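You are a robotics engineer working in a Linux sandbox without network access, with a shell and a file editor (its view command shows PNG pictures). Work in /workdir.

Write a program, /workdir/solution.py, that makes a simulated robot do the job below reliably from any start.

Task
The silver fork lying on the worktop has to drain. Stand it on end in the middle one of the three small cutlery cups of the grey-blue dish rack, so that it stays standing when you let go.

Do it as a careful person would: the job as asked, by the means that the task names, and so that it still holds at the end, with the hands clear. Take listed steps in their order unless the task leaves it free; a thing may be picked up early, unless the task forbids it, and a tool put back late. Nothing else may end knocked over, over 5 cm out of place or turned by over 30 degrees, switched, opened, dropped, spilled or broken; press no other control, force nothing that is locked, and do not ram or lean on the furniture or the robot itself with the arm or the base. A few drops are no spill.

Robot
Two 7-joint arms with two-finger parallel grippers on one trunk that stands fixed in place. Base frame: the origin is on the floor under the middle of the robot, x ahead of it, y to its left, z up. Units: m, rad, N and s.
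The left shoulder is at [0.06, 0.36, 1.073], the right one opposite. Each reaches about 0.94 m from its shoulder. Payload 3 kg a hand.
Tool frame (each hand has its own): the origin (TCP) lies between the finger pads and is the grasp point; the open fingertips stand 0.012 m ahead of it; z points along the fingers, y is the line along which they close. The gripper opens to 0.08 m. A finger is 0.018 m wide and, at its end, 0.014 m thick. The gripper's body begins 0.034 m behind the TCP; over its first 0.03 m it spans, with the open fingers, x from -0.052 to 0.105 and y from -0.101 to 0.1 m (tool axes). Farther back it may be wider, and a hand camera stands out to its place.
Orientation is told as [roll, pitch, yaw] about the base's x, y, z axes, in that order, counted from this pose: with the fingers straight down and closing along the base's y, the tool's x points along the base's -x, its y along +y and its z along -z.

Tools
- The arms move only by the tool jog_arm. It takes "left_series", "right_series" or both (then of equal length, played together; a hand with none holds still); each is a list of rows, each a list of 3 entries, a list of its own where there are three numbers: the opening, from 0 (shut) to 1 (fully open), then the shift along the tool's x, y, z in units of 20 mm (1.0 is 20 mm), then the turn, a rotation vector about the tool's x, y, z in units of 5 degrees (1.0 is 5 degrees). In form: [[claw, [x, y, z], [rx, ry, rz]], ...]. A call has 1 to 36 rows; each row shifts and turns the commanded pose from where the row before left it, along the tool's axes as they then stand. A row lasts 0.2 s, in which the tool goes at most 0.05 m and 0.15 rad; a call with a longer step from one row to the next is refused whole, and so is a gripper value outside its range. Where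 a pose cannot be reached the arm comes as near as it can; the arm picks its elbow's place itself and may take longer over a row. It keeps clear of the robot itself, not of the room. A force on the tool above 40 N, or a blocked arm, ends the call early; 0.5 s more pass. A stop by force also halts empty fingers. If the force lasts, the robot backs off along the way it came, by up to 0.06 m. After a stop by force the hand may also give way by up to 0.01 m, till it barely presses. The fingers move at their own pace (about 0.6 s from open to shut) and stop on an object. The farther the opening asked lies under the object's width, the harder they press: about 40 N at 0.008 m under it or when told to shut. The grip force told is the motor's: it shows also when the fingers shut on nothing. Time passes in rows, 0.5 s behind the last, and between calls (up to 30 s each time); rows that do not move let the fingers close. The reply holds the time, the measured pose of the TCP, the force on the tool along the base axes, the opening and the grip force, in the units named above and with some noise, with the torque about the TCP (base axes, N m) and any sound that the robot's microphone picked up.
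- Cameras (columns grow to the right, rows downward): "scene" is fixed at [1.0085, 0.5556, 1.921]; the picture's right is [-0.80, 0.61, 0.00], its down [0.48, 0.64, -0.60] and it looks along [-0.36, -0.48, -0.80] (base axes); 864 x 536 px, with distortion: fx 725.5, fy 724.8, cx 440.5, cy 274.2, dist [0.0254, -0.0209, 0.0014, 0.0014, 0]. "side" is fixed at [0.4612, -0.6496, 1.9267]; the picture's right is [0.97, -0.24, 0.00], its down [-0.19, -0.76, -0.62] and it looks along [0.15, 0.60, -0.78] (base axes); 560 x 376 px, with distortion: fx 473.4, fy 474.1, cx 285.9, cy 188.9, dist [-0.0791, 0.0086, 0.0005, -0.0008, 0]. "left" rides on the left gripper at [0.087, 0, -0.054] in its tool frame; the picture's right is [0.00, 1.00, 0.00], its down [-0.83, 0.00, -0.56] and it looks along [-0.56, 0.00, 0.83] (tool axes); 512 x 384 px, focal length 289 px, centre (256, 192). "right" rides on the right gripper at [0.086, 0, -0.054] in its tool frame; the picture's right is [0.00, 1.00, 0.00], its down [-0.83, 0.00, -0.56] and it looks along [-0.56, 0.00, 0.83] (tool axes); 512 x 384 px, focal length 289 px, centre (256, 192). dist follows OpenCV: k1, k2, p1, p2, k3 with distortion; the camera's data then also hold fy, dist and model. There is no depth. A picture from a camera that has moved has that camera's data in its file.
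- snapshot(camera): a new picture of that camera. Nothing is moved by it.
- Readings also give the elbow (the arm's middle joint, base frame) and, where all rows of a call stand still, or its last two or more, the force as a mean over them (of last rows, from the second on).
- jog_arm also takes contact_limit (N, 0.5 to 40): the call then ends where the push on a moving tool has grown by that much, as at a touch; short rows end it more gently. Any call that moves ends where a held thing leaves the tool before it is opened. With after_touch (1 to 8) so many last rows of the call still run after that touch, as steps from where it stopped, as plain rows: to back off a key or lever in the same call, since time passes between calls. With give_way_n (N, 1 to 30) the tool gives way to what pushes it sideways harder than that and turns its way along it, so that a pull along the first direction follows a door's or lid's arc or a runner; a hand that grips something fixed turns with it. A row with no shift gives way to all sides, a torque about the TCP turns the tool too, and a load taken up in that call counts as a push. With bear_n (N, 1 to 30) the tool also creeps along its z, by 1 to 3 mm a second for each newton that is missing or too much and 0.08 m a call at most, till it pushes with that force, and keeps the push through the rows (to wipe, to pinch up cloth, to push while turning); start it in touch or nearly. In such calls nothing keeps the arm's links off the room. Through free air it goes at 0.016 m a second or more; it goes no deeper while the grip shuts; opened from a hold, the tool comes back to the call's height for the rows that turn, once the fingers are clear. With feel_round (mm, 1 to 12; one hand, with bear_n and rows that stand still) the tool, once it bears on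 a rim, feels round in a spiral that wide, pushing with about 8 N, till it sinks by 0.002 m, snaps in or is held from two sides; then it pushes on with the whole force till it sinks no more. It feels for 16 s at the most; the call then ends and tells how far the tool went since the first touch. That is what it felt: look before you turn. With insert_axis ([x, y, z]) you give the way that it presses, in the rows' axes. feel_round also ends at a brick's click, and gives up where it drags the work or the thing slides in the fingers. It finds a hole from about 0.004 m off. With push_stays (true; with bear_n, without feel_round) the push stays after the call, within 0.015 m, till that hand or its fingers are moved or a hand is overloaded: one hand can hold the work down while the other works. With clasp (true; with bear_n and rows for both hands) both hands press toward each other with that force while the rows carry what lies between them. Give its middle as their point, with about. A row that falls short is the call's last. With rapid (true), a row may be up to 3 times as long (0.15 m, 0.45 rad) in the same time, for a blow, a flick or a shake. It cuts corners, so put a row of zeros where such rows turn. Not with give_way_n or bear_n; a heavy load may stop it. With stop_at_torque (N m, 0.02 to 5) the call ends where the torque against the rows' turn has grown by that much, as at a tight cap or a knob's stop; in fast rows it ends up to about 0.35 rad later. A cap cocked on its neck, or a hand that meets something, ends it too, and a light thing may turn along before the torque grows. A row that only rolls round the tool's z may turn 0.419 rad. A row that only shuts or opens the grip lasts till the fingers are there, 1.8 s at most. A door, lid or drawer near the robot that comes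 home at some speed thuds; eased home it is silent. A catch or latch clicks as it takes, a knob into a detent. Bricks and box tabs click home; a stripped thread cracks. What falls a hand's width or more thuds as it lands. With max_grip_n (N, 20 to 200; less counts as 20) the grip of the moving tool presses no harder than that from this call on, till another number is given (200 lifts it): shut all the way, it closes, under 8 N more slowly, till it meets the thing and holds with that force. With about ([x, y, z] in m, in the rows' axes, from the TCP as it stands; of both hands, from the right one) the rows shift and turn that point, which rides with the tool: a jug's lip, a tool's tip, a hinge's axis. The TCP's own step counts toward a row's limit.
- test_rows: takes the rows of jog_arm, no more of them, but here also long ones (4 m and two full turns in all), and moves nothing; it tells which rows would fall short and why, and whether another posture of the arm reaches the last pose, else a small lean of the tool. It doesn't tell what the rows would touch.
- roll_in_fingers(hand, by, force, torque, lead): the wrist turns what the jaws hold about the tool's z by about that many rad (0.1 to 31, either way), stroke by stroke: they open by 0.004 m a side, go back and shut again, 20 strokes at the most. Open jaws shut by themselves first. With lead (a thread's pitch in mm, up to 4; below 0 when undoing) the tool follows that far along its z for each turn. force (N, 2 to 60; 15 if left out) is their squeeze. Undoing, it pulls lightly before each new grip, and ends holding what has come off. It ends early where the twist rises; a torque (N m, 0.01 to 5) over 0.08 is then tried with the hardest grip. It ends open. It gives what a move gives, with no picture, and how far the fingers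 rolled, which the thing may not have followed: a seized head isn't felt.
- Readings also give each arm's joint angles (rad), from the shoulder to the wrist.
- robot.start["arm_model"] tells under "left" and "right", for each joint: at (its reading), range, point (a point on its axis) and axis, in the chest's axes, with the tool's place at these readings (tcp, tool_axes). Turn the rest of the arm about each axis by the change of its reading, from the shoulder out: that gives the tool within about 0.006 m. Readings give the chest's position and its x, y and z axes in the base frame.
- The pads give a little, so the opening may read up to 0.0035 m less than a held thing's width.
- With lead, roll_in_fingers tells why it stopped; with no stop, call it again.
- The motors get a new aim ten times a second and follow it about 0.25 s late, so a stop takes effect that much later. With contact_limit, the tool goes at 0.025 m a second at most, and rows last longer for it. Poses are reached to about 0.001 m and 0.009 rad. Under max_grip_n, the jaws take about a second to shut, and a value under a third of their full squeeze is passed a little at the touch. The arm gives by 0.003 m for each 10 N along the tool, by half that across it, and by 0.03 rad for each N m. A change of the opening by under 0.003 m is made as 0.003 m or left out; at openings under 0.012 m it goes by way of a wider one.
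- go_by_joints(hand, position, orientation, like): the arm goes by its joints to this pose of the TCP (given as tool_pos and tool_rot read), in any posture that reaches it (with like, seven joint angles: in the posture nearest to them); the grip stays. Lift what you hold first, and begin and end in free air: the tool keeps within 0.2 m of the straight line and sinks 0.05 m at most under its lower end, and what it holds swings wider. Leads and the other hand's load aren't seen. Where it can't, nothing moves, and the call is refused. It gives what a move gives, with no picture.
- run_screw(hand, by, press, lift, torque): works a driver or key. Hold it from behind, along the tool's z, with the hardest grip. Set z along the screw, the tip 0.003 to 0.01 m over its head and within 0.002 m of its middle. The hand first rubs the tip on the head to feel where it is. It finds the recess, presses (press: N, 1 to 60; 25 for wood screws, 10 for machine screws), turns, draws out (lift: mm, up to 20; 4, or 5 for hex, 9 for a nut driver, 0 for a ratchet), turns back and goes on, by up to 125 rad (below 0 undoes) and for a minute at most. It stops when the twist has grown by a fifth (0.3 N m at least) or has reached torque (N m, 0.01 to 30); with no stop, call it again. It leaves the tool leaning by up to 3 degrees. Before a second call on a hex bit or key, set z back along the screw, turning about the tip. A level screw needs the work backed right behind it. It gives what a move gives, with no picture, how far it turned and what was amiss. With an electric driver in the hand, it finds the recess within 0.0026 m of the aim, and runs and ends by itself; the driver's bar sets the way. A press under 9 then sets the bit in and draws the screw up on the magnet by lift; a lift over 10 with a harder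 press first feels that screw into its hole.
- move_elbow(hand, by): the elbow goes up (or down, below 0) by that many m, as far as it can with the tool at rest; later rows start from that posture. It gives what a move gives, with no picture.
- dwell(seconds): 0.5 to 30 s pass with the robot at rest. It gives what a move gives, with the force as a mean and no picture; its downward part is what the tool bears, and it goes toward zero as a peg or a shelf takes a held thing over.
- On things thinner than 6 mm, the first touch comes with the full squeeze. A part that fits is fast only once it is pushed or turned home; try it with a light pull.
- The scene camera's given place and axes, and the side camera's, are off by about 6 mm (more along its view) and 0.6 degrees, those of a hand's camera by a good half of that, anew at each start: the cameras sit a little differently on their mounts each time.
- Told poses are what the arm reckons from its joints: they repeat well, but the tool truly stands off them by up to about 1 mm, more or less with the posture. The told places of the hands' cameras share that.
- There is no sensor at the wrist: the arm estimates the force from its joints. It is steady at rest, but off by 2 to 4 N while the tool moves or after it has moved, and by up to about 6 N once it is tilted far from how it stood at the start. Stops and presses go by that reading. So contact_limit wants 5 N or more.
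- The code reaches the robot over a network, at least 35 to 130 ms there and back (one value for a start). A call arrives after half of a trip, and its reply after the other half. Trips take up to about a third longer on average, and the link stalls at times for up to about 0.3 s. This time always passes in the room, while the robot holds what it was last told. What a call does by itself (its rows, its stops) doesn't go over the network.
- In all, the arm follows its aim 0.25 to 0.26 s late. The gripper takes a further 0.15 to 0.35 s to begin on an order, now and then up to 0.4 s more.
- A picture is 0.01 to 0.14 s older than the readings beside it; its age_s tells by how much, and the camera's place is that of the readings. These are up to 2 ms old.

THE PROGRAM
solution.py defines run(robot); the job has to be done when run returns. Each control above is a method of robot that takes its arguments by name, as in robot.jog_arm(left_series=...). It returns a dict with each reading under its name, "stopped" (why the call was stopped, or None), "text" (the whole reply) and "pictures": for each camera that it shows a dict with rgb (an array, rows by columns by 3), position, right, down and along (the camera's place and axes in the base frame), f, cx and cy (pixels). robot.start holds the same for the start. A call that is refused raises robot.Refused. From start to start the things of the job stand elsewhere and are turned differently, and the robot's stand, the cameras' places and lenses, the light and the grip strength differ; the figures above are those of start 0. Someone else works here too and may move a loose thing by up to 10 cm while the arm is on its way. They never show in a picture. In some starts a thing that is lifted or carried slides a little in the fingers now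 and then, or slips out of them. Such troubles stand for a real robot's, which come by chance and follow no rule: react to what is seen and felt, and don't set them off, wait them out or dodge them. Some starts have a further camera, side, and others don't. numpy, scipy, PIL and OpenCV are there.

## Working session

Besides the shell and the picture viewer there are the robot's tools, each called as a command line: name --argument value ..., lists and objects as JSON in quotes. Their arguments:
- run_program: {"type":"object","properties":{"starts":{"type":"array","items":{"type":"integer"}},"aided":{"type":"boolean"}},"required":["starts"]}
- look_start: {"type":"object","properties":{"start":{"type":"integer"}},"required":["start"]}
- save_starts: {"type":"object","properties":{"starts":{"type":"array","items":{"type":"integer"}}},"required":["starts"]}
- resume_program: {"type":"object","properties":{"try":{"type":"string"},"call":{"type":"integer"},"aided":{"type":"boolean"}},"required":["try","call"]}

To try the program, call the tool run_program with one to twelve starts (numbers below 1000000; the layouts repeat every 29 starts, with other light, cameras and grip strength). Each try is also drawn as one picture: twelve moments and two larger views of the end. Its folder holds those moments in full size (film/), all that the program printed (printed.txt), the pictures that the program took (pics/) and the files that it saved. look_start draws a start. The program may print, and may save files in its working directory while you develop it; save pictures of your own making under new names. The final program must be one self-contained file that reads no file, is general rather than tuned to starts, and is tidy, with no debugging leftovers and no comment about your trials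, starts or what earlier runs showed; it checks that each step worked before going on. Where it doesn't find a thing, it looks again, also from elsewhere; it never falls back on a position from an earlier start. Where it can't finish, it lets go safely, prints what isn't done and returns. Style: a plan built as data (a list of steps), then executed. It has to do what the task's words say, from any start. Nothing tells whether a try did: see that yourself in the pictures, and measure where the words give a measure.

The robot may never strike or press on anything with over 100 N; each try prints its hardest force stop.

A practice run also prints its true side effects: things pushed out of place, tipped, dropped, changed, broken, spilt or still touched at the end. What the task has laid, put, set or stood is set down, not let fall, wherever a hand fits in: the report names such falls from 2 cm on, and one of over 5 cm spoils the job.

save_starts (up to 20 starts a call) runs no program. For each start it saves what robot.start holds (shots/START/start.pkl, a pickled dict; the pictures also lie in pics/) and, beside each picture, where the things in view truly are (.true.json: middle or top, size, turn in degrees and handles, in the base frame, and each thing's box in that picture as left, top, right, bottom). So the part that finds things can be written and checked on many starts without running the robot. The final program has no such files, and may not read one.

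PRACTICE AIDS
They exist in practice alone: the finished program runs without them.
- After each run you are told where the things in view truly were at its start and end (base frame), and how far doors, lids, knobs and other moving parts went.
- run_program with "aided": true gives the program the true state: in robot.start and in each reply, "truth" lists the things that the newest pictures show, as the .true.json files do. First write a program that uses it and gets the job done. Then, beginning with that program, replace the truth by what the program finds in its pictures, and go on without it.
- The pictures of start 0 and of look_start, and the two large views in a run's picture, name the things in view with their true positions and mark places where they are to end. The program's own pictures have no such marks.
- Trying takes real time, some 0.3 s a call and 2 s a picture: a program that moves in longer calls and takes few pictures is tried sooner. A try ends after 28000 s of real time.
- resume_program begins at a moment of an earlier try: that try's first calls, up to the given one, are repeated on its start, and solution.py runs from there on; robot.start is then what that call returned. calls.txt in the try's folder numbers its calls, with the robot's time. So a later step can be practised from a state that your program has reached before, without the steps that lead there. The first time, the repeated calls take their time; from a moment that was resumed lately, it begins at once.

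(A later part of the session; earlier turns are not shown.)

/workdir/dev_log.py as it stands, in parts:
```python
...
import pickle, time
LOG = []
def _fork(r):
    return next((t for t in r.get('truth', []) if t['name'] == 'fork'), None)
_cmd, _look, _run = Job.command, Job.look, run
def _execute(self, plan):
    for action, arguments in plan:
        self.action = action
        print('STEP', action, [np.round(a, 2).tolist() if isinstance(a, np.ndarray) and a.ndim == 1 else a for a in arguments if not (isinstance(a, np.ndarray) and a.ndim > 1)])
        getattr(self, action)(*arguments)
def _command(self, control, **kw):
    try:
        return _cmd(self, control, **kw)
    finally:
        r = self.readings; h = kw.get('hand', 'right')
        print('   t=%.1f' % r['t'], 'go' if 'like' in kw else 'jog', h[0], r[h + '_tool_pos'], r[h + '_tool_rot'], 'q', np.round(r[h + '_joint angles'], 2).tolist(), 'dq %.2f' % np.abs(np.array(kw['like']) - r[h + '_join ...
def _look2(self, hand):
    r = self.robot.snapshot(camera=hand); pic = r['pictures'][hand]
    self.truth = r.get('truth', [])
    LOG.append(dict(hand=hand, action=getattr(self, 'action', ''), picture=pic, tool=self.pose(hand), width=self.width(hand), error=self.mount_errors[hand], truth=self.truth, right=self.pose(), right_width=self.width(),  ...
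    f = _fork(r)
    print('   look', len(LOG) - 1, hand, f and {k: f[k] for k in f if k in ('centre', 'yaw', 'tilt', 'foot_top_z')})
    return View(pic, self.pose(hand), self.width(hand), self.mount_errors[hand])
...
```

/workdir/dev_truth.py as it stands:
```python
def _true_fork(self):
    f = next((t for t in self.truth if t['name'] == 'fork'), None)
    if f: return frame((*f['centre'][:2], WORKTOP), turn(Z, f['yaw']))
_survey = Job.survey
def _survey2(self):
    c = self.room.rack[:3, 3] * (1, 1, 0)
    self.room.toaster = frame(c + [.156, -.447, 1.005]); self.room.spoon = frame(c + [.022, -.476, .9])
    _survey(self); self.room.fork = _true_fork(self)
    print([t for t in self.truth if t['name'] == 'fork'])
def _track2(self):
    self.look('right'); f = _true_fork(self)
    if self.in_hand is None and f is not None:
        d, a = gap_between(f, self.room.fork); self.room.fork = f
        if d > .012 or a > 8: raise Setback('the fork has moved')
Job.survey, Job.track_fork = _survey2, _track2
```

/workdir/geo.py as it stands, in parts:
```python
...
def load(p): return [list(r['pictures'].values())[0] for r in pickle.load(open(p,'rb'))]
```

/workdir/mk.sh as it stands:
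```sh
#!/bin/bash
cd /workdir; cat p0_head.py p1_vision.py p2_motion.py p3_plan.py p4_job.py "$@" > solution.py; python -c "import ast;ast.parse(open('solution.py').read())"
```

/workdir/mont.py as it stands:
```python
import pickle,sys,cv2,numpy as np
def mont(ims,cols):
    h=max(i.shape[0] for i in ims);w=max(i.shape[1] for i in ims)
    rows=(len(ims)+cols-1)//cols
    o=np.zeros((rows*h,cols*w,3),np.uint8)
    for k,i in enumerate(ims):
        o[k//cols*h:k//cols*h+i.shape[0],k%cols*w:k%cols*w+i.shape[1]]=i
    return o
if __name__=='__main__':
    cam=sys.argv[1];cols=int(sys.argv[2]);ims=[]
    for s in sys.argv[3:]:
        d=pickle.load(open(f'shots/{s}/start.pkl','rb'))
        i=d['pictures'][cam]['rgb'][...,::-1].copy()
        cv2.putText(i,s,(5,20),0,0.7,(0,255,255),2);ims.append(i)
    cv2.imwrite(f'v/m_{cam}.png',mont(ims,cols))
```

View /workdir/runs/008_start4/film.png

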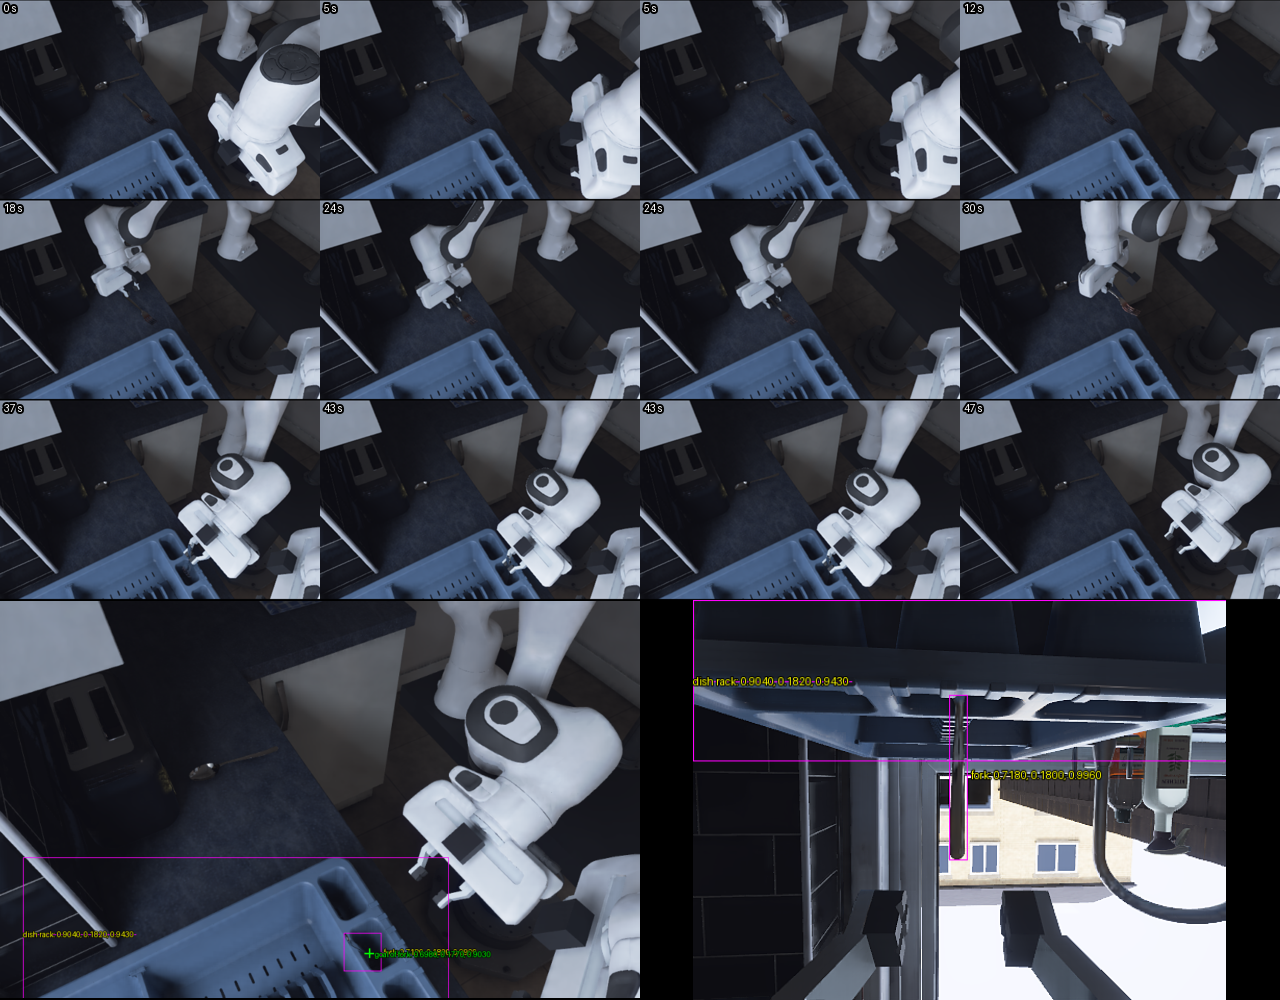

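```bash
cd /workdir && cut -c1-230 runs/008_start13/printed.txt | head -90; grep -v '^   ' runs/008_start2/printed.txt | cut -c1-200 | head -50
```

```text
STEP find_rack []
   t=1.8 go l [0.6065, 0.1999, 1.2271] [0.0, 0.0, 0.0] q [0.2, 0.03, 0.09, 1.63, -0.0, 1.48, 0.29] dq 0.09 F [-0.5, -1.6, -1.8] w 0.0801  
   look 0 left {'centre': [0.732, -0.185, 0.911], 'yaw': 12.0, 'tilt': 0, 'foot_top_z': [0.9, 0.922]}
STEP watch_cup []
   t=5.1 go l [0.6122, 0.2585, 1.2001] [-0.166, -0.194, -0.55] q [0.11, -0.07, -0.0, 1.86, 0.24, 1.26, -0.52] dq 0.02 F [-1.2, -0.6, -0.6] w 0.0801  
   t=6.9 go l [0.618, 0.3175, 1.1716] [-0.002, -0.492, -1.045] q [0.08, -0.14, -0.12, 2.06, 0.49, 1.03, -1.3] dq 0.02 F [-2.0, 0.1, -0.8] w 0.0801  
   look 1 left {'centre': [0.732, -0.185, 0.911], 'yaw': 12.0, 'tilt': 0, 'foot_top_z': [0.9, 0.922]}
STEP survey []
   t=8.2 go r [0.5931, -0.1551, 1.2143] [0.004, -0.206, -0.003] q [0.26, -0.09, 0.12, 1.86, -0.07, 1.18, 0.41] dq 0.02 F [-2.5, -0.5, 1.7] w 0.0801  
   look 2 right {'centre': [0.732, -0.185, 0.911], 'yaw': 12.0, 'tilt': 0, 'foot_top_z': [0.9, 0.922]}
   t=10.0 go r [0.668, -0.1344, 1.1261] [-0.003, 0.103, -0.004] q [0.32, 0.36, 0.03, 1.42, 0.02, 1.46, 0.35] dq 0.01 F [-1.2, -1.5, 0.0] w 0.0801  
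   look 3 right {'centre': [0.732, -0.185, 0.911], 'yaw': 12.0, 'tilt': 0, 'foot_top_z': [0.9, 0.922]}
   t=12.1 go r [0.6684, -0.1953, 1.1548] [0.002, 0.002, 0.611] q [0.22, 0.22, 0.06, 1.56, -0.01, 1.36, -0.34] dq 0.07 F [-2.9, 0.3, -0.4] w 0.0801  
   look 4 right {'centre': [0.732, -0.185, 0.911], 'yaw': 12.0, 'tilt': 0, 'foot_top_z': [0.9, 0.922]}
[{'name': 'fork', 'centre': [0.732, -0.185, 0.911], 'size': [0.195, 0.025, 0.022], 'yaw': 12.0, 'tilt': 0, 'foot_top_z': [0.9, 0.922], 'handles': [[0.705, -0.191, 0.907]]}]
STEP open_to [np.float64(0.025799999999999997)]
   t=14.3 jog r [0.6684, -0.195, 1.1547] [0.002, 0.004, 0.611] q [0.22, 0.22, 0.06, 1.56, -0.01, 1.36, -0.34]  F [-3.1, 0.1, -0.2] w 0.0255  
STEP travel ['right', [-0.25, 0.33, 0.48, 2.1, -0.55, 0.25, -2.68]]
   t=16.2 go r [0.6793, -0.1937, 1.0986] [-0.192, 0.045, 1.457] q [0.09, 0.18, 0.21, 1.81, -0.18, 1.0, -1.08] dq 0.00 F [-1.4, -1.0, 2.8] w 0.0255  
   t=18.1 go r [0.691, -0.1922, 1.0414] [-0.225, 0.288, 2.351] q [-0.05, 0.21, 0.34, 1.99, -0.35, 0.64, -1.87] dq 0.01 F [-0.6, 0.8, -0.4] w 0.0255  
   t=20.0 go r [0.703, -0.191, 0.985] [-0.002, 0.522, -2.93] q [-0.26, 0.33, 0.49, 2.1, -0.55, 0.26, -2.69] dq 0.01 F [-4.1, 0.4, 1.7] w 0.0255  
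STEP close_in [Grip(along=-0.03, facing=1, tilt=30), 0.02]
   look 5 right {'centre': [0.799, -0.144, 0.911], 'yaw': 13.0, 'tilt': 0, 'foot_top_z': [0.9, 0.922]}
the fork has moved
   look 6 right {'centre': [0.799, -0.144, 0.911], 'yaw': 13.0, 'tilt': 0, 'foot_top_z': [0.9, 0.922]}
   look 7 left {'centre': [0.799, -0.144, 0.911], 'yaw': 13.0, 'tilt': 0, 'foot_top_z': [0.9, 0.922]}
   t=22.1 jog r [0.7031, -0.1911, 0.985] [-0.004, 0.522, -2.934] q [-0.26, 0.33, 0.49, 2.1, -0.54, 0.26, -2.69]  F [-4.3, 0.4, 1.6] w 0.0405  
   t=23.5 jog r [0.7029, -0.1907, 1.045] [-0.004, 0.52, -2.934] q [-0.35, 0.23, 0.61, 2.08, -0.37, 0.37, -2.82]  F [-0.3, 0.7, 0.1] w 0.0405  
STEP survey []
   t=25.4 go r [0.6759, -0.1821, 1.0879] [-0.293, 0.333, 2.456] q [-0.24, 0.1, 0.54, 2.06, -0.27, 0.58, -2.02] dq 0.07 F [-2.2, 2.1, 0.2] w 0.0405  
   t=27.4 go r [0.648, -0.1731, 1.1303] [-0.365, 0.05, 1.648] q [-0.18, 0.0, 0.52, 2.02, -0.2, 0.79, -1.21] dq 0.17 F [-3.2, 0.6, -0.1] w 0.0405  
   t=29.2 go r [0.6204, -0.1639, 1.1721] [-0.237, -0.178, 0.845] q [0.12, -0.06, 0.24, 1.96, -0.14, 0.98, -0.4] dq 0.01 F [-1.4, 0.6, 0.8] w 0.0405  
   t=31.2 go r [0.5932, -0.1553, 1.2139] [0.005, -0.211, -0.002] q [0.25, -0.1, 0.13, 1.87, -0.07, 1.17, 0.4] dq 0.03 F [-0.5, -2.4, -0.2] w 0.0405  
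   look 8 right {'centre': [0.799, -0.144, 0.911], 'yaw': 13.0, 'tilt': 0, 'foot_top_z': [0.9, 0.922]}
   t=33.1 go r [0.6681, -0.1344, 1.1261] [0.0, 0.106, -0.003] q [0.33, 0.36, 0.02, 1.42, 0.03, 1.46, 0.35] dq 0.01 F [-1.6, -0.7, -1.0] w 0.0405  
   look 9 right {'centre': [0.799, -0.144, 0.911], 'yaw': 13.0, 'tilt': 0, 'foot_top_z': [0.9, 0.922]}
   t=35.0 go r [0.6681, -0.195, 1.1553] [0.0, -0.002, 0.611] q [0.22, 0.22, 0.05, 1.57, -0.01, 1.35, -0.34] dq 0.07 F [-1.0, -0.3, -1.2] w 0.0405  
   look 10 right {'centre': [0.799, -0.144, 0.911], 'yaw': 13.0, 'tilt': 0, 'foot_top_z': [0.9, 0.922]}
[{'name': 'fork', 'centre': [0.799, -0.144, 0.911], 'size': [0.195, 0.025, 0.022], 'yaw': 13.0, 'tilt': 0, 'foot_top_z': [0.9, 0.922], 'handles': [[0.772, -0.15, 0.907]]}]
STEP open_to [np.float64(0.025799999999999997)]
   t=36.9 jog r [0.6681, -0.1948, 1.1552] [0.0, -0.001, 0.609] q [0.22, 0.22, 0.05, 1.57, -0.01, 1.35, -0.34]  F [-0.9, -0.3, -1.3] w 0.0255  
STEP travel ['right', [-0.11, 0.53, 0.42, 1.79, -0.55, 0.38, -2.7]]
   t=38.7 go r [0.702, -0.1798, 1.0978] [-0.187, 0.044, 1.48] q [0.14, 0.26, 0.18, 1.7, -0.18, 1.03, -1.09] dq 0.00 F [-2.3, 1.7, 1.8] w 0.0255  
   t=40.6 go r [0.7354, -0.1651, 1.0412] [-0.225, 0.283, 2.377] q [0.02, 0.36, 0.31, 1.78, -0.37, 0.71, -1.87] dq 0.00 F [-2.6, 0.9, 0.3] w 0.0255  
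   t=42.5 go r [0.7701, -0.1503, 0.9848] [0.0, 0.52, -2.915] q [-0.12, 0.53, 0.44, 1.79, -0.56, 0.39, -2.7] dq 0.02 F [-1.0, 1.4, 0.5] w 0.0255  
STEP close_in [Grip(along=-0.03, facing=1, tilt=30), 0.02]
   look 11 right {'centre': [0.799, -0.144, 0.911], 'yaw': 13.0, 'tilt': 0, 'foot_top_z': [0.9, 0.922]}
   t=45.3 jog r [0.7696, -0.1513, 0.9353] [-0.004, 0.529, -2.918] q [-0.07, 0.61, 0.36, 1.79, -0.64, 0.29, -2.62]  F [-3.3, 1.9, 0.5] w 0.0255  
STEP close_in [Grip(along=-0.03, facing=1, tilt=30), 0.006]
   look 12 right {'centre': [0.799, -0.144, 0.911], 'yaw': 13.0, 'tilt': 0, 'foot_top_z': [0.9, 0.922]}
   t=46.6 jog r [0.7696, -0.1509, 0.9205] [0.007, 0.522, -2.911] q [-0.05, 0.63, 0.33, 1.78, -0.66, 0.28, -2.6]  F [-3.2, 1.4, 1.0] w 0.0255  
STEP feel_for_worktop []
   t=49.3 jog r [0.7694, -0.1513, 0.915] [0.007, 0.522, -2.913] q [-0.04, 0.64, 0.32, 1.78, -0.67, 0.27, -2.59]  F [-1.9, 2.1, 2.6] w 0.0255 stopped in row 9 (right hand): the force on the tool changed by as much as was asked; the
   t=50.2 jog r [0.77, -0.1498, 0.916] [0.007, 0.522, -2.911] q [-0.04, 0.64, 0.32, 1.78, -0.67, 0.28, -2.59]  F [-2.5, 1.0, 2.3] w 0.0255  
STEP take_hold [Grip(along=-0.03, facing=1, tilt=30)]
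   look 13 right {'centre': [0.799, -0.144, 0.911], 'yaw': 13.0, 'tilt': 0, 'foot_top_z': [0.9, 0.922]}
   t=51.9 jog r [0.77, -0.1498, 0.9161] [0.007, 0.522, -2.903] q [-0.05, 0.64, 0.33, 1.78, -0.67, 0.27, -2.6]  F [-2.5, 0.7, 2.4] w 0.0081  
STEP rise [0.035]
   t=53.2 jog r [0.77, -0.1506, 0.9496] [0.009, 0.52, -2.903] q [-0.09, 0.59, 0.39, 1.79, -0.62, 0.33, -2.65]  F [-2.9, 0.9, -0.2] w 0.0081  
STEP carry_to_cup []
   look 14 right {'centre': [0.798, -0.145, 0.945], 'yaw': 12.0, 'tilt': 0, 'foot_top_z': [0.934, 0.956]}
   t=55.0 go r [0.7467, -0.0967, 1.0217] [-0.251, 0.497, 2.763] q [0.07, 0.44, 0.32, 1.8, -0.6, 0.44, -2.02] dq 0.00 F [-1.8, 0.4, 0.8] w 0.0081  
   t=56.7 go r [0.7339, -0.0422, 1.053] [-0.51, 0.366, 2.19] q [0.28, 0.41, 0.18, 1.75, -0.65, 0.49, -1.35] dq 0.01 F [-2.4, -2.5, 0.2] w 0.0081  
   t=58.5 go r [0.7216, 0.0126, 1.0847] [-0.695, 0.099, 1.702] q [0.48, 0.41, 0.07, 1.67, -0.73, 0.55, -0.67] dq 0.04 F [-1.0, 0.8, 0.8] w 0.0081  
   t=60.2 go r [0.7086, 0.0667, 1.1161] [-0.768, -0.283, 1.3] q [0.69, 0.43, -0.09, 1.59, -0.8, 0.57, 0.01] dq 0.03 F [-2.4, 0.2, 0.4] w 0.0081  
   t=61.9 go r [0.6963, 0.1209, 1.1476] [-0.642, -0.712, 0.89] q [0.89, 0.47, -0.24, 1.49, -0.83, 0.58, 0.65] dq 0.02 F [-3.4, -0.5, -0.4] w 0.0081  
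   t=63.7 go r [0.6935, 0.1755, 1.1395] [-0.024, -1.047, 0.115] q [1.06, 0.61, -0.43, 1.38, -0.88, 0.5, 1.35] dq 0.01 F [-1.9, 0.5, -0.5] w 0.0081  
STEP aim_at_cup []
   look 15 right {'centre': [0.7, 0.176, 1.111], 'yaw': 5.0, 'tilt': 93, 'foot_top_z': [1.013, 1.209]}
   look 16 left {'centre': [0.7, 0.176, 1.111], 'yaw': 4.0, 'tilt': 93, 'foot_top_z': [1.013, 1.209]}
   t=64.8 jog r [0.6933, 0.1751, 1.1398] [-0.005, -1.046, 0.089] q [1.06, 0.61, -0.43, 1.38, -0.88, 0.5, 1.36]  F [-1.3, 0.4, -0.3] w 0.0081  
STEP lower_into_cup []
   t=67.6 jog r [0.6936, 0.1747, 1.0888] [-0.023, -1.049, 0.112] q [1.09, 0.66, -0.47, 1.42, -0.95, 0.43, 1.48]  F [-2.4, 1.0, 0.7] w 0.0081  
   look 17 right {'centre': [0.701, 0.175, 1.061], 'yaw': 4.0, 'tilt': 93, 'foot_top_z': [0.963, 1.159]}
   look 18 left {'centre': [0.701, 0.175, 1.061], 'yaw': 4.0, 'tilt': 93, 'foot_top_z': [0.963, 1.159]}
   t=70.7 jog r [0.6935, 0.1754, 1.0386] [-0.023, -1.049, 0.113] q [1.11, 0.74, -0.52, 1.43, -1.01, 0.38, 1.59]  F [-2.4, 1.6, -0.7] w 0.0081  
   t=73.9 jog r [0.6937, 0.1752, 1.0296] [-0.016, -1.054, 0.1] q [1.12, 0.75, -0.53, 1.43, -1.02, 0.37, 1.63]  F [-3.4, 2.2, 2.1] w 0.0081 stopped in row 13 (right hand): the force on the tool changed by as much as was asked; the 
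   look 19 right {'centre': [0.701, 0.176, 1.001], 'yaw': 5.0, 'tilt': 93, 'foot_top_z': [0.903, 1.099]}
   look 20 left {'centre': [0.701, 0.176, 1.001], 'yaw': 6.0, 'tilt': 93, 'foot_top_z': [0.903, 1.099]}
STEP let_go []
   t=75.8 jog r [0.6937, 0.1751, 1.0296] [-0.016, -1.054, 0.1] q [1.12, 0.75, -0.53, 1.43, -1.02, 0.37, 1.63]  F [-3.5, 1.9, 1.4] w 0.0321  
STEP withdraw []
   look 21 right {'centre': [0.718, 0.176, 0.996], 'yaw': 180.0, 'tilt': 76, 'foot_top_z': [0.899, 1.093]}
   look 22 left {'centre': [0.718, 0.176, 0.996], 'yaw': 180.0, 'tilt': 76, 'foot_top_z': [0.899, 1.093]}
   t=77.8 jog r [0.6169, 0.1683, 1.0738] [-0.016, -1.054, 0.1] q [1.3, 0.51, -0.59, 1.69, -1.14, 0.45, 1.72]  F [-1.5, 1.5, -0.9] w 0.0321  
STEP check_standing []
   look 23 right {'centre': [0.718, 0.176, 0.996], 'yaw': 180.0, 'tilt': 76, 'foot_top_z': [0.899, 1.093]}
   look 24 left {'centre': [0.718, 0.176, 0.996], 'yaw': 180.0, 'tilt': 76, 'foot_top_z': [0.899, 1.093]}
STEP find_rack []
STEP watch_cup []
STEP survey []
[{'name': 'fork', 'centre': [0.666, -0.216, 0.911], 'size': [0.195, 0.025, 0.022], 'yaw': 176.0, 'tilt': 0, 'foot_top_z': [0.9, 0.922], 'handles': [[0.693, -0.218, 0.907]]}]
STEP open_to [np.float64(0.025799999999999997)]
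STEP travel ['right', [0.21, 0.67, -0.03, 1.27, 0.12, 1.59, 0.23]]
STEP close_in [Grip(along=-0.03, facing=1, tilt=23), 0.02]
STEP close_in [Grip(along=-0.03, facing=1, tilt=23), 0.006]
STEP feel_for_worktop []
STEP take_hold [Grip(along=-0.03, facing=1, tilt=23)]
STEP rise [0.035]
STEP carry_to_cup []
the fork slipped out of the fingers
STEP survey []
[{'name': 'fork', 'centre': [0.673, -0.215, 0.911], 'size': [0.195, 0.025, 0.022], 'yaw': 173.0, 'tilt': 0, 'foot_top_z': [0.9, 0.922], 'handles': [[0.701, -0.218, 0.907]]}]
STEP open_to [np.float64(0.025799999999999997)]
STEP travel ['right', [0.17, 0.69, 0.01, 1.24, 0.11, 1.6, 0.28]]
STEP close_in [Grip(along=-0.03, facing=1, tilt=23), 0.02]
STEP close_in [Grip(along=-0.03, facing=1, tilt=23), 0.006]
STEP feel_for_worktop []
STEP take_hold [Grip(along=-0.03, facing=1, tilt=23)]
STEP rise [0.035]
STEP carry_to_cup []
STEP aim_at_cup []
STEP lower_into_cup []
STEP let_go []
STEP withdraw []
STEP check_standing []
```

```bash
cd /workdir && grep -B6 -A6 'slipped' runs/008_start2/printed.txt | cut -c1-260; python - <<'EOF'
p=open('/workdir/dev_log.py').read()
p=p.replace("LOG = []\n","""LOG = []
import builtins
_DEV = open('dev.txt', 'w')
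def dprint(*a):
    builtins.print(*a, file=_DEV); _DEV.flush()
def print(*a):
    builtins.print(*a); dprint('PRINT', *a)
""")
p=p.replace("        print('STEP'","        dprint('STEP'").replace("        print('   t=","        dprint('   t=").replace("    print('   look'","    dprint('   look'")
open('/workdir/dev_log.py','w').write(p)
p=open('/workdir/dev_truth.py').read()
p=p.replace("    print([t for t in self.truth if t['name'] == 'fork'])\n","")
open('/workdir/dev_truth.py','w').write(p)
EOF
./mk.sh dev_log.py dev_truth.py
```

```text
   t=24.2 jog r [0.6957, -0.2175, 0.9155] [0.0, 0.4, -0.077] q [0.24, 0.73, -0.06, 1.35, 0.14, 1.46, 0.21]  F [-1.6, -0.4, 0.6] w 0.0081  
STEP rise [0.035]
   t=25.4 jog r [0.6959, -0.218, 0.9501] [-0.002, 0.4, -0.077] q [0.24, 0.69, -0.06, 1.32, 0.14, 1.52, 0.22]  F [-1.6, -0.3, -0.3] w 0.0094  
STEP carry_to_cup []
   look 8 right {'centre': [0.671, -0.215, 0.92], 'yaw': 173.0, 'tilt': 9, 'foot_top_z': [0.894, 0.947]}
   t=26.1 go r [0.6959, -0.2179, 0.9502] [0.0, 0.4, -0.077] q [0.23, 0.69, -0.06, 1.32, 0.14, 1.52, 0.22] dq 0.41 F [-1.6, -0.3, 0.1] w 0.0 stopped (right hand): the held thing left the tool; the commanded pose is now the measured one 
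the fork slipped out of the fingers
   look 9 right {'centre': [0.673, -0.215, 0.911], 'yaw': 173.0, 'tilt': 0, 'foot_top_z': [0.9, 0.922]}
   look 10 left {'centre': [0.673, -0.215, 0.911], 'yaw': 173.0, 'tilt': 0, 'foot_top_z': [0.9, 0.922]}
   t=27.9 jog r [0.6959, -0.2178, 0.9502] [0.0, 0.4, -0.077] q [0.23, 0.69, -0.06, 1.32, 0.14, 1.52, 0.22]  F [-1.7, -0.3, 0.1] w 0.04  
   t=29.2 jog r [0.6956, -0.2176, 1.0098] [-0.002, 0.4, -0.077] q [0.23, 0.65, -0.06, 1.24, 0.13, 1.64, 0.23]  F [-1.4, -1.6, -0.4] w 0.04  
STEP survey []
   t=31.2 go r [0.594, -0.1515, 1.2142] [0.0, -0.209, 0.0] q [0.33, -0.09, 0.06, 1.86, -0.08, 1.18, 0.42] dq 0.05 F [-1.7, 0.6, 0.2] w 0.04  
```

run_program --starts '[32,34,37,38,40,45,49,55]' --aided true

```text
start 32: the program ran to its end; ended at 82 s after 70 calls; force stops 0; side effects: none; picture: runs/009_start32/film.png
truly, at the start (base frame, m): fork middle [0.661, 0.009, 0.911], turned -12.0 degrees; second cutlery cup top [0.648, 0.226, 0.903], turned -90.0 degrees; spoon middle [0.67, -0.25, 0.909], turned 0.0 degrees; toaster middle [0.882, -0.295, 0.993], turned -90.0 degrees; toaster lever middle [0.882, -0.347, 1.011], slid to -0.0 (shut 0.0, open 0.056); waste knob middle [0.649, 0.551, 0.91], turned to 70.0 degrees (shut 0.0, open 70.0); browning dial middle [0.882, -0.439, 0.945], turned to 60.0 degrees (shut 0.0, open 240.0); dish rack middle [0.854, 0.231, 0.943], turned -90.0 degrees
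truly, at the end (base frame, m): fork middle [0.668, 0.227, 0.996], turned 180.0 degrees; second cutlery cup top [0.648, 0.226, 0.903], turned -90.0 degrees; dish rack middle [0.854, 0.231, 0.943], turned -90.0 degrees; waste knob middle [0.649, 0.551, 0.91], turned to 70.0 degrees (shut 0.0, open 70.0)
truly, parts that move: toaster lever slides from 0 (shut) to 56 (open) mm: -0 at the start, -0 to -0 on the way, -0 at the end; waste knob turns from 0 (shut) to 70 (open) degrees: 70 at the start, 70 to 70 on the way, 70 at the end; browning dial turns from 0 (shut) to 240 (open) degrees: 60 at the start, 60 to 60 on the way, 60 at the end; left pan cupboard door turns from 0 (shut) to 100 (open) degrees: 0 at the start, 0 to 0 on the way, 0 at the end

start 34: the program ran to its end; ended at 119 s after 103 calls; force stops 0; side effects: none; picture: runs/009_start34/film.png
truly, at the start (base frame, m): fork middle [0.773, -0.094, 0.911], turned -67.0 degrees; second cutlery cup top [0.648, 0.176, 0.903], turned -90.0 degrees; spoon middle [0.67, -0.3, 0.909], turned 0.0 degrees; dish rack middle [0.854, 0.181, 0.943], turned -90.0 degrees; waste knob middle [0.649, 0.501, 0.91], turned to 70.0 degrees (shut 0.0, open 70.0)
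truly, at the end (base frame, m): fork middle [0.668, 0.179, 0.996], turned 180.0 degrees; second cutlery cup top [0.648, 0.176, 0.903], turned -90.0 degrees; dish rack middle [0.854, 0.181, 0.943], turned -90.0 degrees; waste knob middle [0.649, 0.501, 0.91], turned to 70.0 degrees (shut 0.0, open 70.0)
truly, parts that move: waste knob turns from 0 (shut) to 70 (open) degrees: 70 at the start, 70 to 70 on the way, 70 at the end; toaster lever slides from 0 (shut) to 56 (open) mm: -0 at the start, -0 to -0 on the way, -0 at the end; browning dial turns from 0 (shut) to 240 (open) degrees: 60 at the start, 60 to 60 on the way, 60 at the end
the fork has moved

start 37: the program ran to its end; ended at 81 s after 66 calls; force stops 0; side effects: none; picture: runs/009_start37/film.png
truly, at the start (base frame, m): fork middle [0.677, 0.006, 0.911], turned -159.0 degrees; second cutlery cup top [0.698, 0.226, 0.903], turned -90.0 degrees; waste knob middle [0.699, 0.551, 0.91], turned to 70.0 degrees (shut 0.0, open 70.0); dish rack middle [0.904, 0.231, 0.943], turned -90.0 degrees; spoon middle [0.72, -0.25, 0.909], turned 0.0 degrees
truly, at the end (base frame, m): fork middle [0.718, 0.227, 0.996], turned -179.0 degrees; second cutlery cup top [0.698, 0.226, 0.903], turned -90.0 degrees; dish rack middle [0.904, 0.231, 0.943], turned -90.0 degrees; waste knob middle [0.699, 0.551, 0.91], turned to 70.0 degrees (shut 0.0, open 70.0)
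truly, parts that move: waste knob turns from 0 (shut) to 70 (open) degrees: 70 at the start, 70 to 70 on the way, 70 at the end; toaster lever slides from 0 (shut) to 56 (open) mm: -0 at the start, -0 to -0 on the way, -0 at the end; right pan cupboard door turns from 0 (shut) to 88 (open) degrees: 0 at the start, 0 to 0 on the way, 0 at the end

start 38: the program ran to its end; ended at 103 s after 89 calls; force stops 0; side effects: none; picture: runs/009_start38/film.png
truly, at the start (base frame, m): fork middle [0.727, -0.259, 0.911], turned -159.0 degrees; second cutlery cup top [0.698, 0.126, 0.903], turned -90.0 degrees; spoon middle [0.72, -0.35, 0.909], turned 0.0 degrees; waste knob middle [0.699, 0.451, 0.91], turned to 70.0 degrees (shut 0.0, open 70.0); dish rack middle [0.904, 0.131, 0.943], turned -90.0 degrees
truly, at the end (base frame, m): fork middle [0.718, 0.133, 0.996], turned -175.0 degrees; dish rack middle [0.904, 0.131, 0.943], turned -90.0 degrees; waste knob middle [0.699, 0.451, 0.91], turned to 70.0 degrees (shut 0.0, open 70.0)
truly, parts that move: waste knob turns from 0 (shut) to 70 (open) degrees: 70 at the start, 70 to 70 on the way, 70 at the end; toaster lever slides from 0 (shut) to 56 (open) mm: -0 at the start, -0 to -0 on the way, -0 at the end; right pan cupboard door turns from 0 (shut) to 88 (open) degrees: 0 at the start, 0 to 0 on the way, 0 at the end
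the fork slipped out of the fingers

start 40: the program ran to its end; ended at 79 s after 67 calls; force stops 0; side effects: none; picture: runs/009_start40/film.png
truly, at the start (base frame, m): fork middle [0.709, -0.05, 0.911], turned -23.0 degrees; second cutlery cup top [0.648, 0.226, 0.903], turned -90.0 degrees; spoon middle [0.67, -0.25, 0.909], turned 0.0 degrees; toaster middle [0.882, -0.295, 0.993], turned -90.0 degrees; toaster lever middle [0.882, -0.347, 1.011], slid to -0.0 (shut 0.0, open 0.056); waste knob middle [0.649, 0.551, 0.91], turned to 70.0 degrees (shut 0.0, open 70.0); dish rack middle [0.854, 0.231, 0.943], turned -90.0 degrees
truly, at the end (base frame, m): fork middle [0.668, 0.229, 0.996], turned -179.0 degrees; second cutlery cup top [0.648, 0.226, 0.903], turned -90.0 degrees; dish rack middle [0.854, 0.231, 0.943], turned -90.0 degrees; waste knob middle [0.649, 0.551, 0.91], turned to 70.0 degrees (shut 0.0, open 70.0)
truly, parts that move: toaster lever slides from 0 (shut) to 56 (open) mm: -0 at the start, -0 to -0 on the way, -0 at the end; waste knob turns from 0 (shut) to 70 (open) degrees: 70 at the start, 70 to 70 on the way, 70 at the end

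start 45: the program ran to its end; ended at 78 s after 68 calls; force stops 0; side effects: none; picture: runs/009_start45/film.png
truly, at the start (base frame, m): fork middle [0.783, -0.085, 0.911], turned -108.0 degrees; second cutlery cup top [0.698, 0.226, 0.903], turned -90.0 degrees; spoon middle [0.72, -0.25, 0.909], turned 0.0 degrees; toaster middle [0.932, -0.295, 0.993], turned -90.0 degrees; waste knob middle [0.699, 0.551, 0.91], turned to 70.0 degrees (shut 0.0, open 70.0); dish rack middle [0.904, 0.231, 0.943], turned -90.0 degrees
truly, at the end (base frame, m): fork middle [0.718, 0.23, 0.996], turned -175.0 degrees; second cutlery cup top [0.698, 0.226, 0.903], turned -90.0 degrees; dish rack middle [0.904, 0.231, 0.943], turned -90.0 degrees; waste knob middle [0.699, 0.551, 0.91], turned to 70.0 degrees (shut 0.0, open 70.0)
truly, parts that move: waste knob turns from 0 (shut) to 70 (open) degrees: 70 at the start, 70 to 70 on the way, 70 at the end

start 49: the program ran to its end; ended at 113 s after 95 calls; force stops 0; side effects: none; picture: runs/009_start49/film.png
truly, at the start (base frame, m): fork middle [0.818, -0.119, 0.911], turned 153.0 degrees; second cutlery cup top [0.698, 0.176, 0.903], turned -90.0 degrees; spoon middle [0.72, -0.3, 0.909], turned 0.0 degrees; toaster middle [0.932, -0.345, 0.993], turned -90.0 degrees; toaster lever middle [0.932, -0.397, 1.011], slid to -0.0 (shut 0.0, open 0.056)
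truly, at the end (base frame, m): fork middle [0.718, 0.178, 0.996], turned 180.0 degrees; dish rack middle [0.904, 0.181, 0.943], turned -90.0 degrees; waste knob middle [0.699, 0.501, 0.91], turned to 70.0 degrees (shut 0.0, open 70.0)
truly, parts that move: toaster lever slides from 0 (shut) to 56 (open) mm: -0 at the start, -0 to -0 on the way, -0 at the end; waste knob turns from 0 (shut) to 70 (open) degrees: 70 at the start, 70 to 70 on the way, 70 at the end; browning dial turns from 0 (shut) to 240 (open) degrees: 60 at the start, 60 to 60 on the way, 60 at the end; right pan cupboard door turns from 0 (shut) to 88 (open) degrees: 0 at the start, 0 to 0 on the way, 0 at the end
the fork slipped out of the fingers

start 55: the program ran to its end; ended at 54 s after 46 calls; force stops 0; side effects: none; picture: runs/009_start55/film.png
truly, at the start (base frame, m): fork middle [0.7, -0.151, 0.911], turned -64.0 degrees; second cutlery cup top [0.698, 0.126, 0.903], turned -90.0 degrees; waste knob middle [0.699, 0.451, 0.91], turned to 70.0 degrees (shut 0.0, open 70.0); spoon middle [0.72, -0.35, 0.909], turned 0.0 degrees; dish rack middle [0.904, 0.131, 0.943], turned -90.0 degrees
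truly, at the end (base frame, m): fork middle [0.718, 0.129, 0.996], turned -175.0 degrees; dish rack middle [0.904, 0.131, 0.943], turned -90.0 degrees
truly, parts that move: waste knob turns from 0 (shut) to 70 (open) degrees: 70 at the start, 70 to 70 on the way, 70 at the end; toaster lever slides from 0 (shut) to 56 (open) mm: -0 at the start, -0 to -0 on the way, -0 at the end
```

```bash
cd /workdir && for s in 38 49; do grep -B9 -A2 'slipped' runs/009_start$s/dev.txt | cut -c1-200; echo; done; for s in 32 34 37 38 40 45 49 55; do echo == $s; grep -A3 -E 'STEP aim' runs/009_start$s/dev.txt | grep -E 'look.*right' | cut -c1-120;  grep -E 'STEP take_hold' -A2 runs/009_start$s/dev.txt | grep -oE 'Grip\(.*\)|w 0\.[0-9]+' | tr '\n' ' '; echo; done; grep -B3 -A3 moved runs/009_start34/dev.txt | cut -c1-200; grep look runs/009_start34/dev.txt | cut -c1-90 | uniq -f3
```

```text
   t=54.9 jog r [0.7309, -0.1754, 0.9154] [0.0, 0.524, 1.051] q [0.41, 0.94, -0.08, 1.0, -0.26, 1.61, -0.66]  F [-0.4, 1.8, 1.1] w 0.0258  
STEP take_hold [Grip(along=-0.03, facing=1, tilt=30)]
   look 13 right {'centre': [0.716, -0.2, 0.911], 'yaw': -120.0, 'tilt': 0, 'foot_top_z': [0.9, 0.922]}
   t=56.7 jog r [0.7308, -0.1748, 0.9154] [0.0, 0.524, 1.051] q [0.41, 0.94, -0.08, 1.0, -0.26, 1.61, -0.66]  F [-1.2, 1.8, 3.9] w 0.0082  
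STEP rise [0.035]
   t=57.8 jog r [0.7306, -0.1749, 0.9495] [0.0, 0.524, 1.051] q [0.41, 0.92, -0.08, 0.96, -0.26, 1.67, -0.67]  F [-1.8, -1.1, -0.3] w 0.0082  
STEP carry_to_cup []
   look 14 right {'centre': [0.716, -0.199, 0.945], 'yaw': -120.0, 'tilt': 0, 'foot_top_z': [0.934, 0.956]}
   t=59.3 go r [0.7268, -0.1432, 0.9878] [-0.255, 0.417, 0.834] q [0.5, 0.76, -0.12, 1.16, -0.32, 1.5, -0.42] dq 0.33 F [-1.4, -1.1, 0.1] w 0.0 stopped (right hand): the held thing left the tool; the 
PRINT the fork slipped out of the fingers
   look 15 right {'centre': [0.724, -0.17, 0.911], 'yaw': -122.0, 'tilt': 0, 'foot_top_z': [0.9, 0.922]}
   look 16 left {'centre': [0.724, -0.17, 0.911], 'yaw': -122.0, 'tilt': 0, 'foot_top_z': [0.9, 0.922]}

   t=28.6 jog r [0.8366, -0.1284, 0.9142] [0.005, 0.265, 2.672] q [0.28, 0.95, 0.07, 1.07, -0.3, 0.96, -2.2]  F [-0.5, -1.1, 1.1] w 0.0248 stopped in row 9 (right hand): the force on the tool changed 
   t=29.3 jog r [0.8366, -0.1283, 0.9143] [0.005, 0.265, 2.672] q [0.28, 0.95, 0.07, 1.07, -0.3, 0.96, -2.2]  F [-0.6, -1.2, 1.1] w 0.0248  
STEP take_hold [Grip(along=-0.02, facing=-1, tilt=15)]
   look 7 right {'centre': [0.818, -0.119, 0.911], 'yaw': 153.0, 'tilt': 0, 'foot_top_z': [0.9, 0.922]}
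   t=31.0 jog r [0.8366, -0.1283, 0.9143] [0.005, 0.265, 2.672] q [0.28, 0.95, 0.07, 1.07, -0.3, 0.96, -2.2]  F [-0.8, -1.1, 0.8] w 0.0078  
STEP rise [0.035]
   t=32.2 jog r [0.8363, -0.1284, 0.9494] [0.005, 0.265, 2.672] q [0.28, 0.91, 0.08, 1.05, -0.3, 1.02, -2.21]  F [-0.4, -0.5, 0.4] w 0.0078  
STEP travel ['right', [0.3, 0.58, 0.09, 1.57, -0.37, 0.98, -1.51]]
   t=33.6 go r [0.7944, -0.1288, 1.0572] [-0.01, 0.267, 2.566] q [0.29, 0.66, 0.09, 1.2, -0.29, 1.13, -2.11] dq 0.08 F [-1.8, -1.0, 3.5] w 0.0 stopped (right hand): the held thing left the tool; the c
PRINT the fork slipped out of the fingers
   look 8 right {'centre': [0.841, -0.16, 0.911], 'yaw': 156.0, 'tilt': 0, 'foot_top_z': [0.9, 0.922]}
   look 9 left {'centre': [0.841, -0.16, 0.911], 'yaw': 156.0, 'tilt': 0, 'foot_top_z': [0.9, 0.922]}

== 32
   look 15 right {'centre': [0.649, 0.226, 1.109], 'yaw': -18.0, 'tilt': 90, 'foot_top_z': [1.012, 1.207]}
Grip(along=-0.087, facing=1, tilt=30) w 0.0107 Grip(along=-0.03, facing=1, tilt=30) w 0.0083 
== 34
   look 27 right {'centre': [0.651, 0.179, 1.11], 'yaw': 62.0, 'tilt': 90, 'foot_top_z': [1.013, 1.208]}
Grip(along=-0.02, facing=1, tilt=15) w 0.0078 Grip(along=-0.02, facing=-1, tilt=15) w 0.0078 Grip(along=-0.03, facing=1, tilt=30) w 0.0081 
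== 37
   look 15 right {'centre': [0.7, 0.227, 1.11], 'yaw': 11.0, 'tilt': 93, 'foot_top_z': [1.012, 1.208]}
Grip(along=0.08, facing=1, tilt=15) w 0.0235 Grip(along=-0.03, facing=1, tilt=30) w 0.0083 
== 38
   look 24 right {'centre': [0.701, 0.131, 1.11], 'yaw': 3.0, 'tilt': 94, 'foot_top_z': [1.012, 1.208]}
Grip(along=-0.02, facing=1, tilt=15) w 0.008 Grip(along=-0.03, facing=1, tilt=30) w 0.0082 Grip(along=-0.03, facing=1, tilt=23) w 0.0084 
== 40
   look 15 right {'centre': [0.65, 0.227, 1.11], 'yaw': -42.0, 'tilt': 90, 'foot_top_z': [1.013, 1.208]}
Grip(along=-0.02, facing=-1, tilt=15) w 0.0078 Grip(along=-0.03, facing=1, tilt=30) w 0.0084 
== 45
   look 15 right {'centre': [0.699, 0.227, 1.11], 'yaw': 180.0, 'tilt': 90, 'foot_top_z': [1.013, 1.208]}
Grip(along=-0.02, facing=1, tilt=0) w 0.0077 Grip(along=-0.03, facing=1, tilt=30) w 0.0079 
== 49
   look 23 right {'centre': [0.702, 0.179, 1.114], 'yaw': 2.0, 'tilt': 93, 'foot_top_z': [1.016, 1.212]}
Grip(along=-0.02, facing=-1, tilt=15) w 0.0078 Grip(along=0.08, facing=1, tilt=15) w 0.0233 Grip(along=-0.03, facing=1, tilt=30) w 0.0081 
== 55
   look 9 right {'centre': [0.699, 0.127, 1.11], 'yaw': 98.0, 'tilt': 90, 'foot_top_z': [1.012, 1.207]}
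Grip(along=-0.03, facing=1, tilt=16) w 0.0083 
   t=47.4 go r [0.656, -0.1258, 0.9846] [0.002, 0.521, 2.096] q [0.48, 0.37, 0.01, 1.83, -0.63, 1.02, -1.24] dq 0.02 F [0.9, 1.7, 2.1] w 0.0257  
STEP close_in [Grip(along=-0.03, facing=1, tilt=30), 0.02]
   look 11 right {'centre': [0.647, -0.11, 0.911], 'yaw': -60.0, 'tilt': 0, 'foot_top_z': [0.9, 0.922]}
PRINT the fork has moved
   look 12 right {'centre': [0.644, -0.106, 0.911], 'yaw': -60.0, 'tilt': 0, 'foot_top_z': [0.9, 0.922]}
   look 13 left {'centre': [0.641, -0.101, 0.911], 'yaw': -60.0, 'tilt': 0, 'foot_top_z': [0.9, 0.922]}
   t=49.0 jog r [0.6559, -0.1264, 0.985] [-0.002, 0.522, 2.092] q [0.48, 0.37, 0.01, 1.83, -0.63, 1.02, -1.24]  F [-0.7, 1.5, 2.3] w 0.0397  
   look 0 left {'centre': [0.773, -0.094, 0.911], 'yaw': -67.0, 'tilt': 0, 'foot_top_z': [
   look 2 right {'centre': [0.773, -0.094, 0.911], 'yaw': -67.0, 'tilt': 0, 'foot_top_z': 
   look 8 right {'centre': [0.671, -0.152, 0.911], 'yaw': -60.0, 'tilt': 0, 'foot_top_z': 
   look 10 right {'centre': [0.671, -0.152, 0.911], 'yaw': -60.0, 'tilt': 0, 'foot_top_z':
   look 11 right {'centre': [0.647, -0.11, 0.911], 'yaw': -60.0, 'tilt': 0, 'foot_top_z': 
   look 12 right {'centre': [0.644, -0.106, 0.911], 'yaw': -60.0, 'tilt': 0, 'foot_top_z':
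   look 13 left {'centre': [0.641, -0.101, 0.911], 'yaw': -60.0, 'tilt': 0, 'foot_top_z': 
   look 14 right {'centre': [0.635, -0.09, 0.911], 'yaw': -60.0, 'tilt': 0, 'foot_top_z': 
   look 20 right {'centre': [0.671, -0.152, 0.911], 'yaw': -60.0, 'tilt': 0, 'foot_top_z':
   look 26 right {'centre': [0.671, -0.152, 0.945], 'yaw': -60.0, 'tilt': 0, 'foot_top_z':
   look 27 right {'centre': [0.651, 0.179, 1.11], 'yaw': 62.0, 'tilt': 90, 'foot_top_z': [
   look 28 left {'centre': [0.651, 0.179, 1.11], 'yaw': 40.0, 'tilt': 90, 'foot_top_z': [1
   look 29 right {'centre': [0.651, 0.178, 1.059], 'yaw': -44.0, 'tilt': 90, 'foot_top_z':
   look 30 left {'centre': [0.651, 0.178, 1.059], 'yaw': -62.0, 'tilt': 90, 'foot_top_z': 
   look 31 right {'centre': [0.652, 0.179, 1.001], 'yaw': -1.0, 'tilt': 90, 'foot_top_z': 
   look 32 left {'centre': [0.652, 0.179, 1.001], 'yaw': 0.0, 'tilt': 90, 'foot_top_z': [0
   look 33 right {'centre': [0.668, 0.179, 0.996], 'yaw': 180.0, 'tilt': 76, 'foot_top_z':
   look 34 left {'centre': [0.668, 0.179, 0.996], 'yaw': 180.0, 'tilt': 76, 'foot_top_z': 
   look 35 right {'centre': [0.668, 0.179, 0.996], 'yaw': 180.0, 'tilt': 76, 'foot_top_z':
   look 36 left {'centre': [0.668, 0.179, 0.996], 'yaw': 180.0, 'tilt': 76, 'foot_top_z': 
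```

```bash
cd /workdir && cat > sh.py <<'EOF'
import pickle,sys,cv2,numpy as np
from mont import mont
L=pickle.load(open(f'runs/{sys.argv[1]}/log.pkl','rb'));idx=list(map(int,sys.argv[3:])) or range(len(L));ims=[]
for k in idx:
    i=(255*(L[k]['picture']['rgb'][...,::-1]/255.)**.8).astype(np.uint8);cv2.putText(i,f"{k} {L[k]['hand']} {L[k]['action']}",(5,20),0,.7,(0,255,255),2);ims.append(i)
o=mont(ims,int(sys.argv[2]));f=min(1,1600/o.shape[1]);cv2.imwrite('v/a.png',cv2.resize(o,None,fx=f,fy=f,interpolation=cv2.INTER_AREA))
EOF
python sh.py 009_start55 4 0 1 2 3 4 5 6 7 8 9 10 11 12 13 17 18
```

```text
(no output)
```

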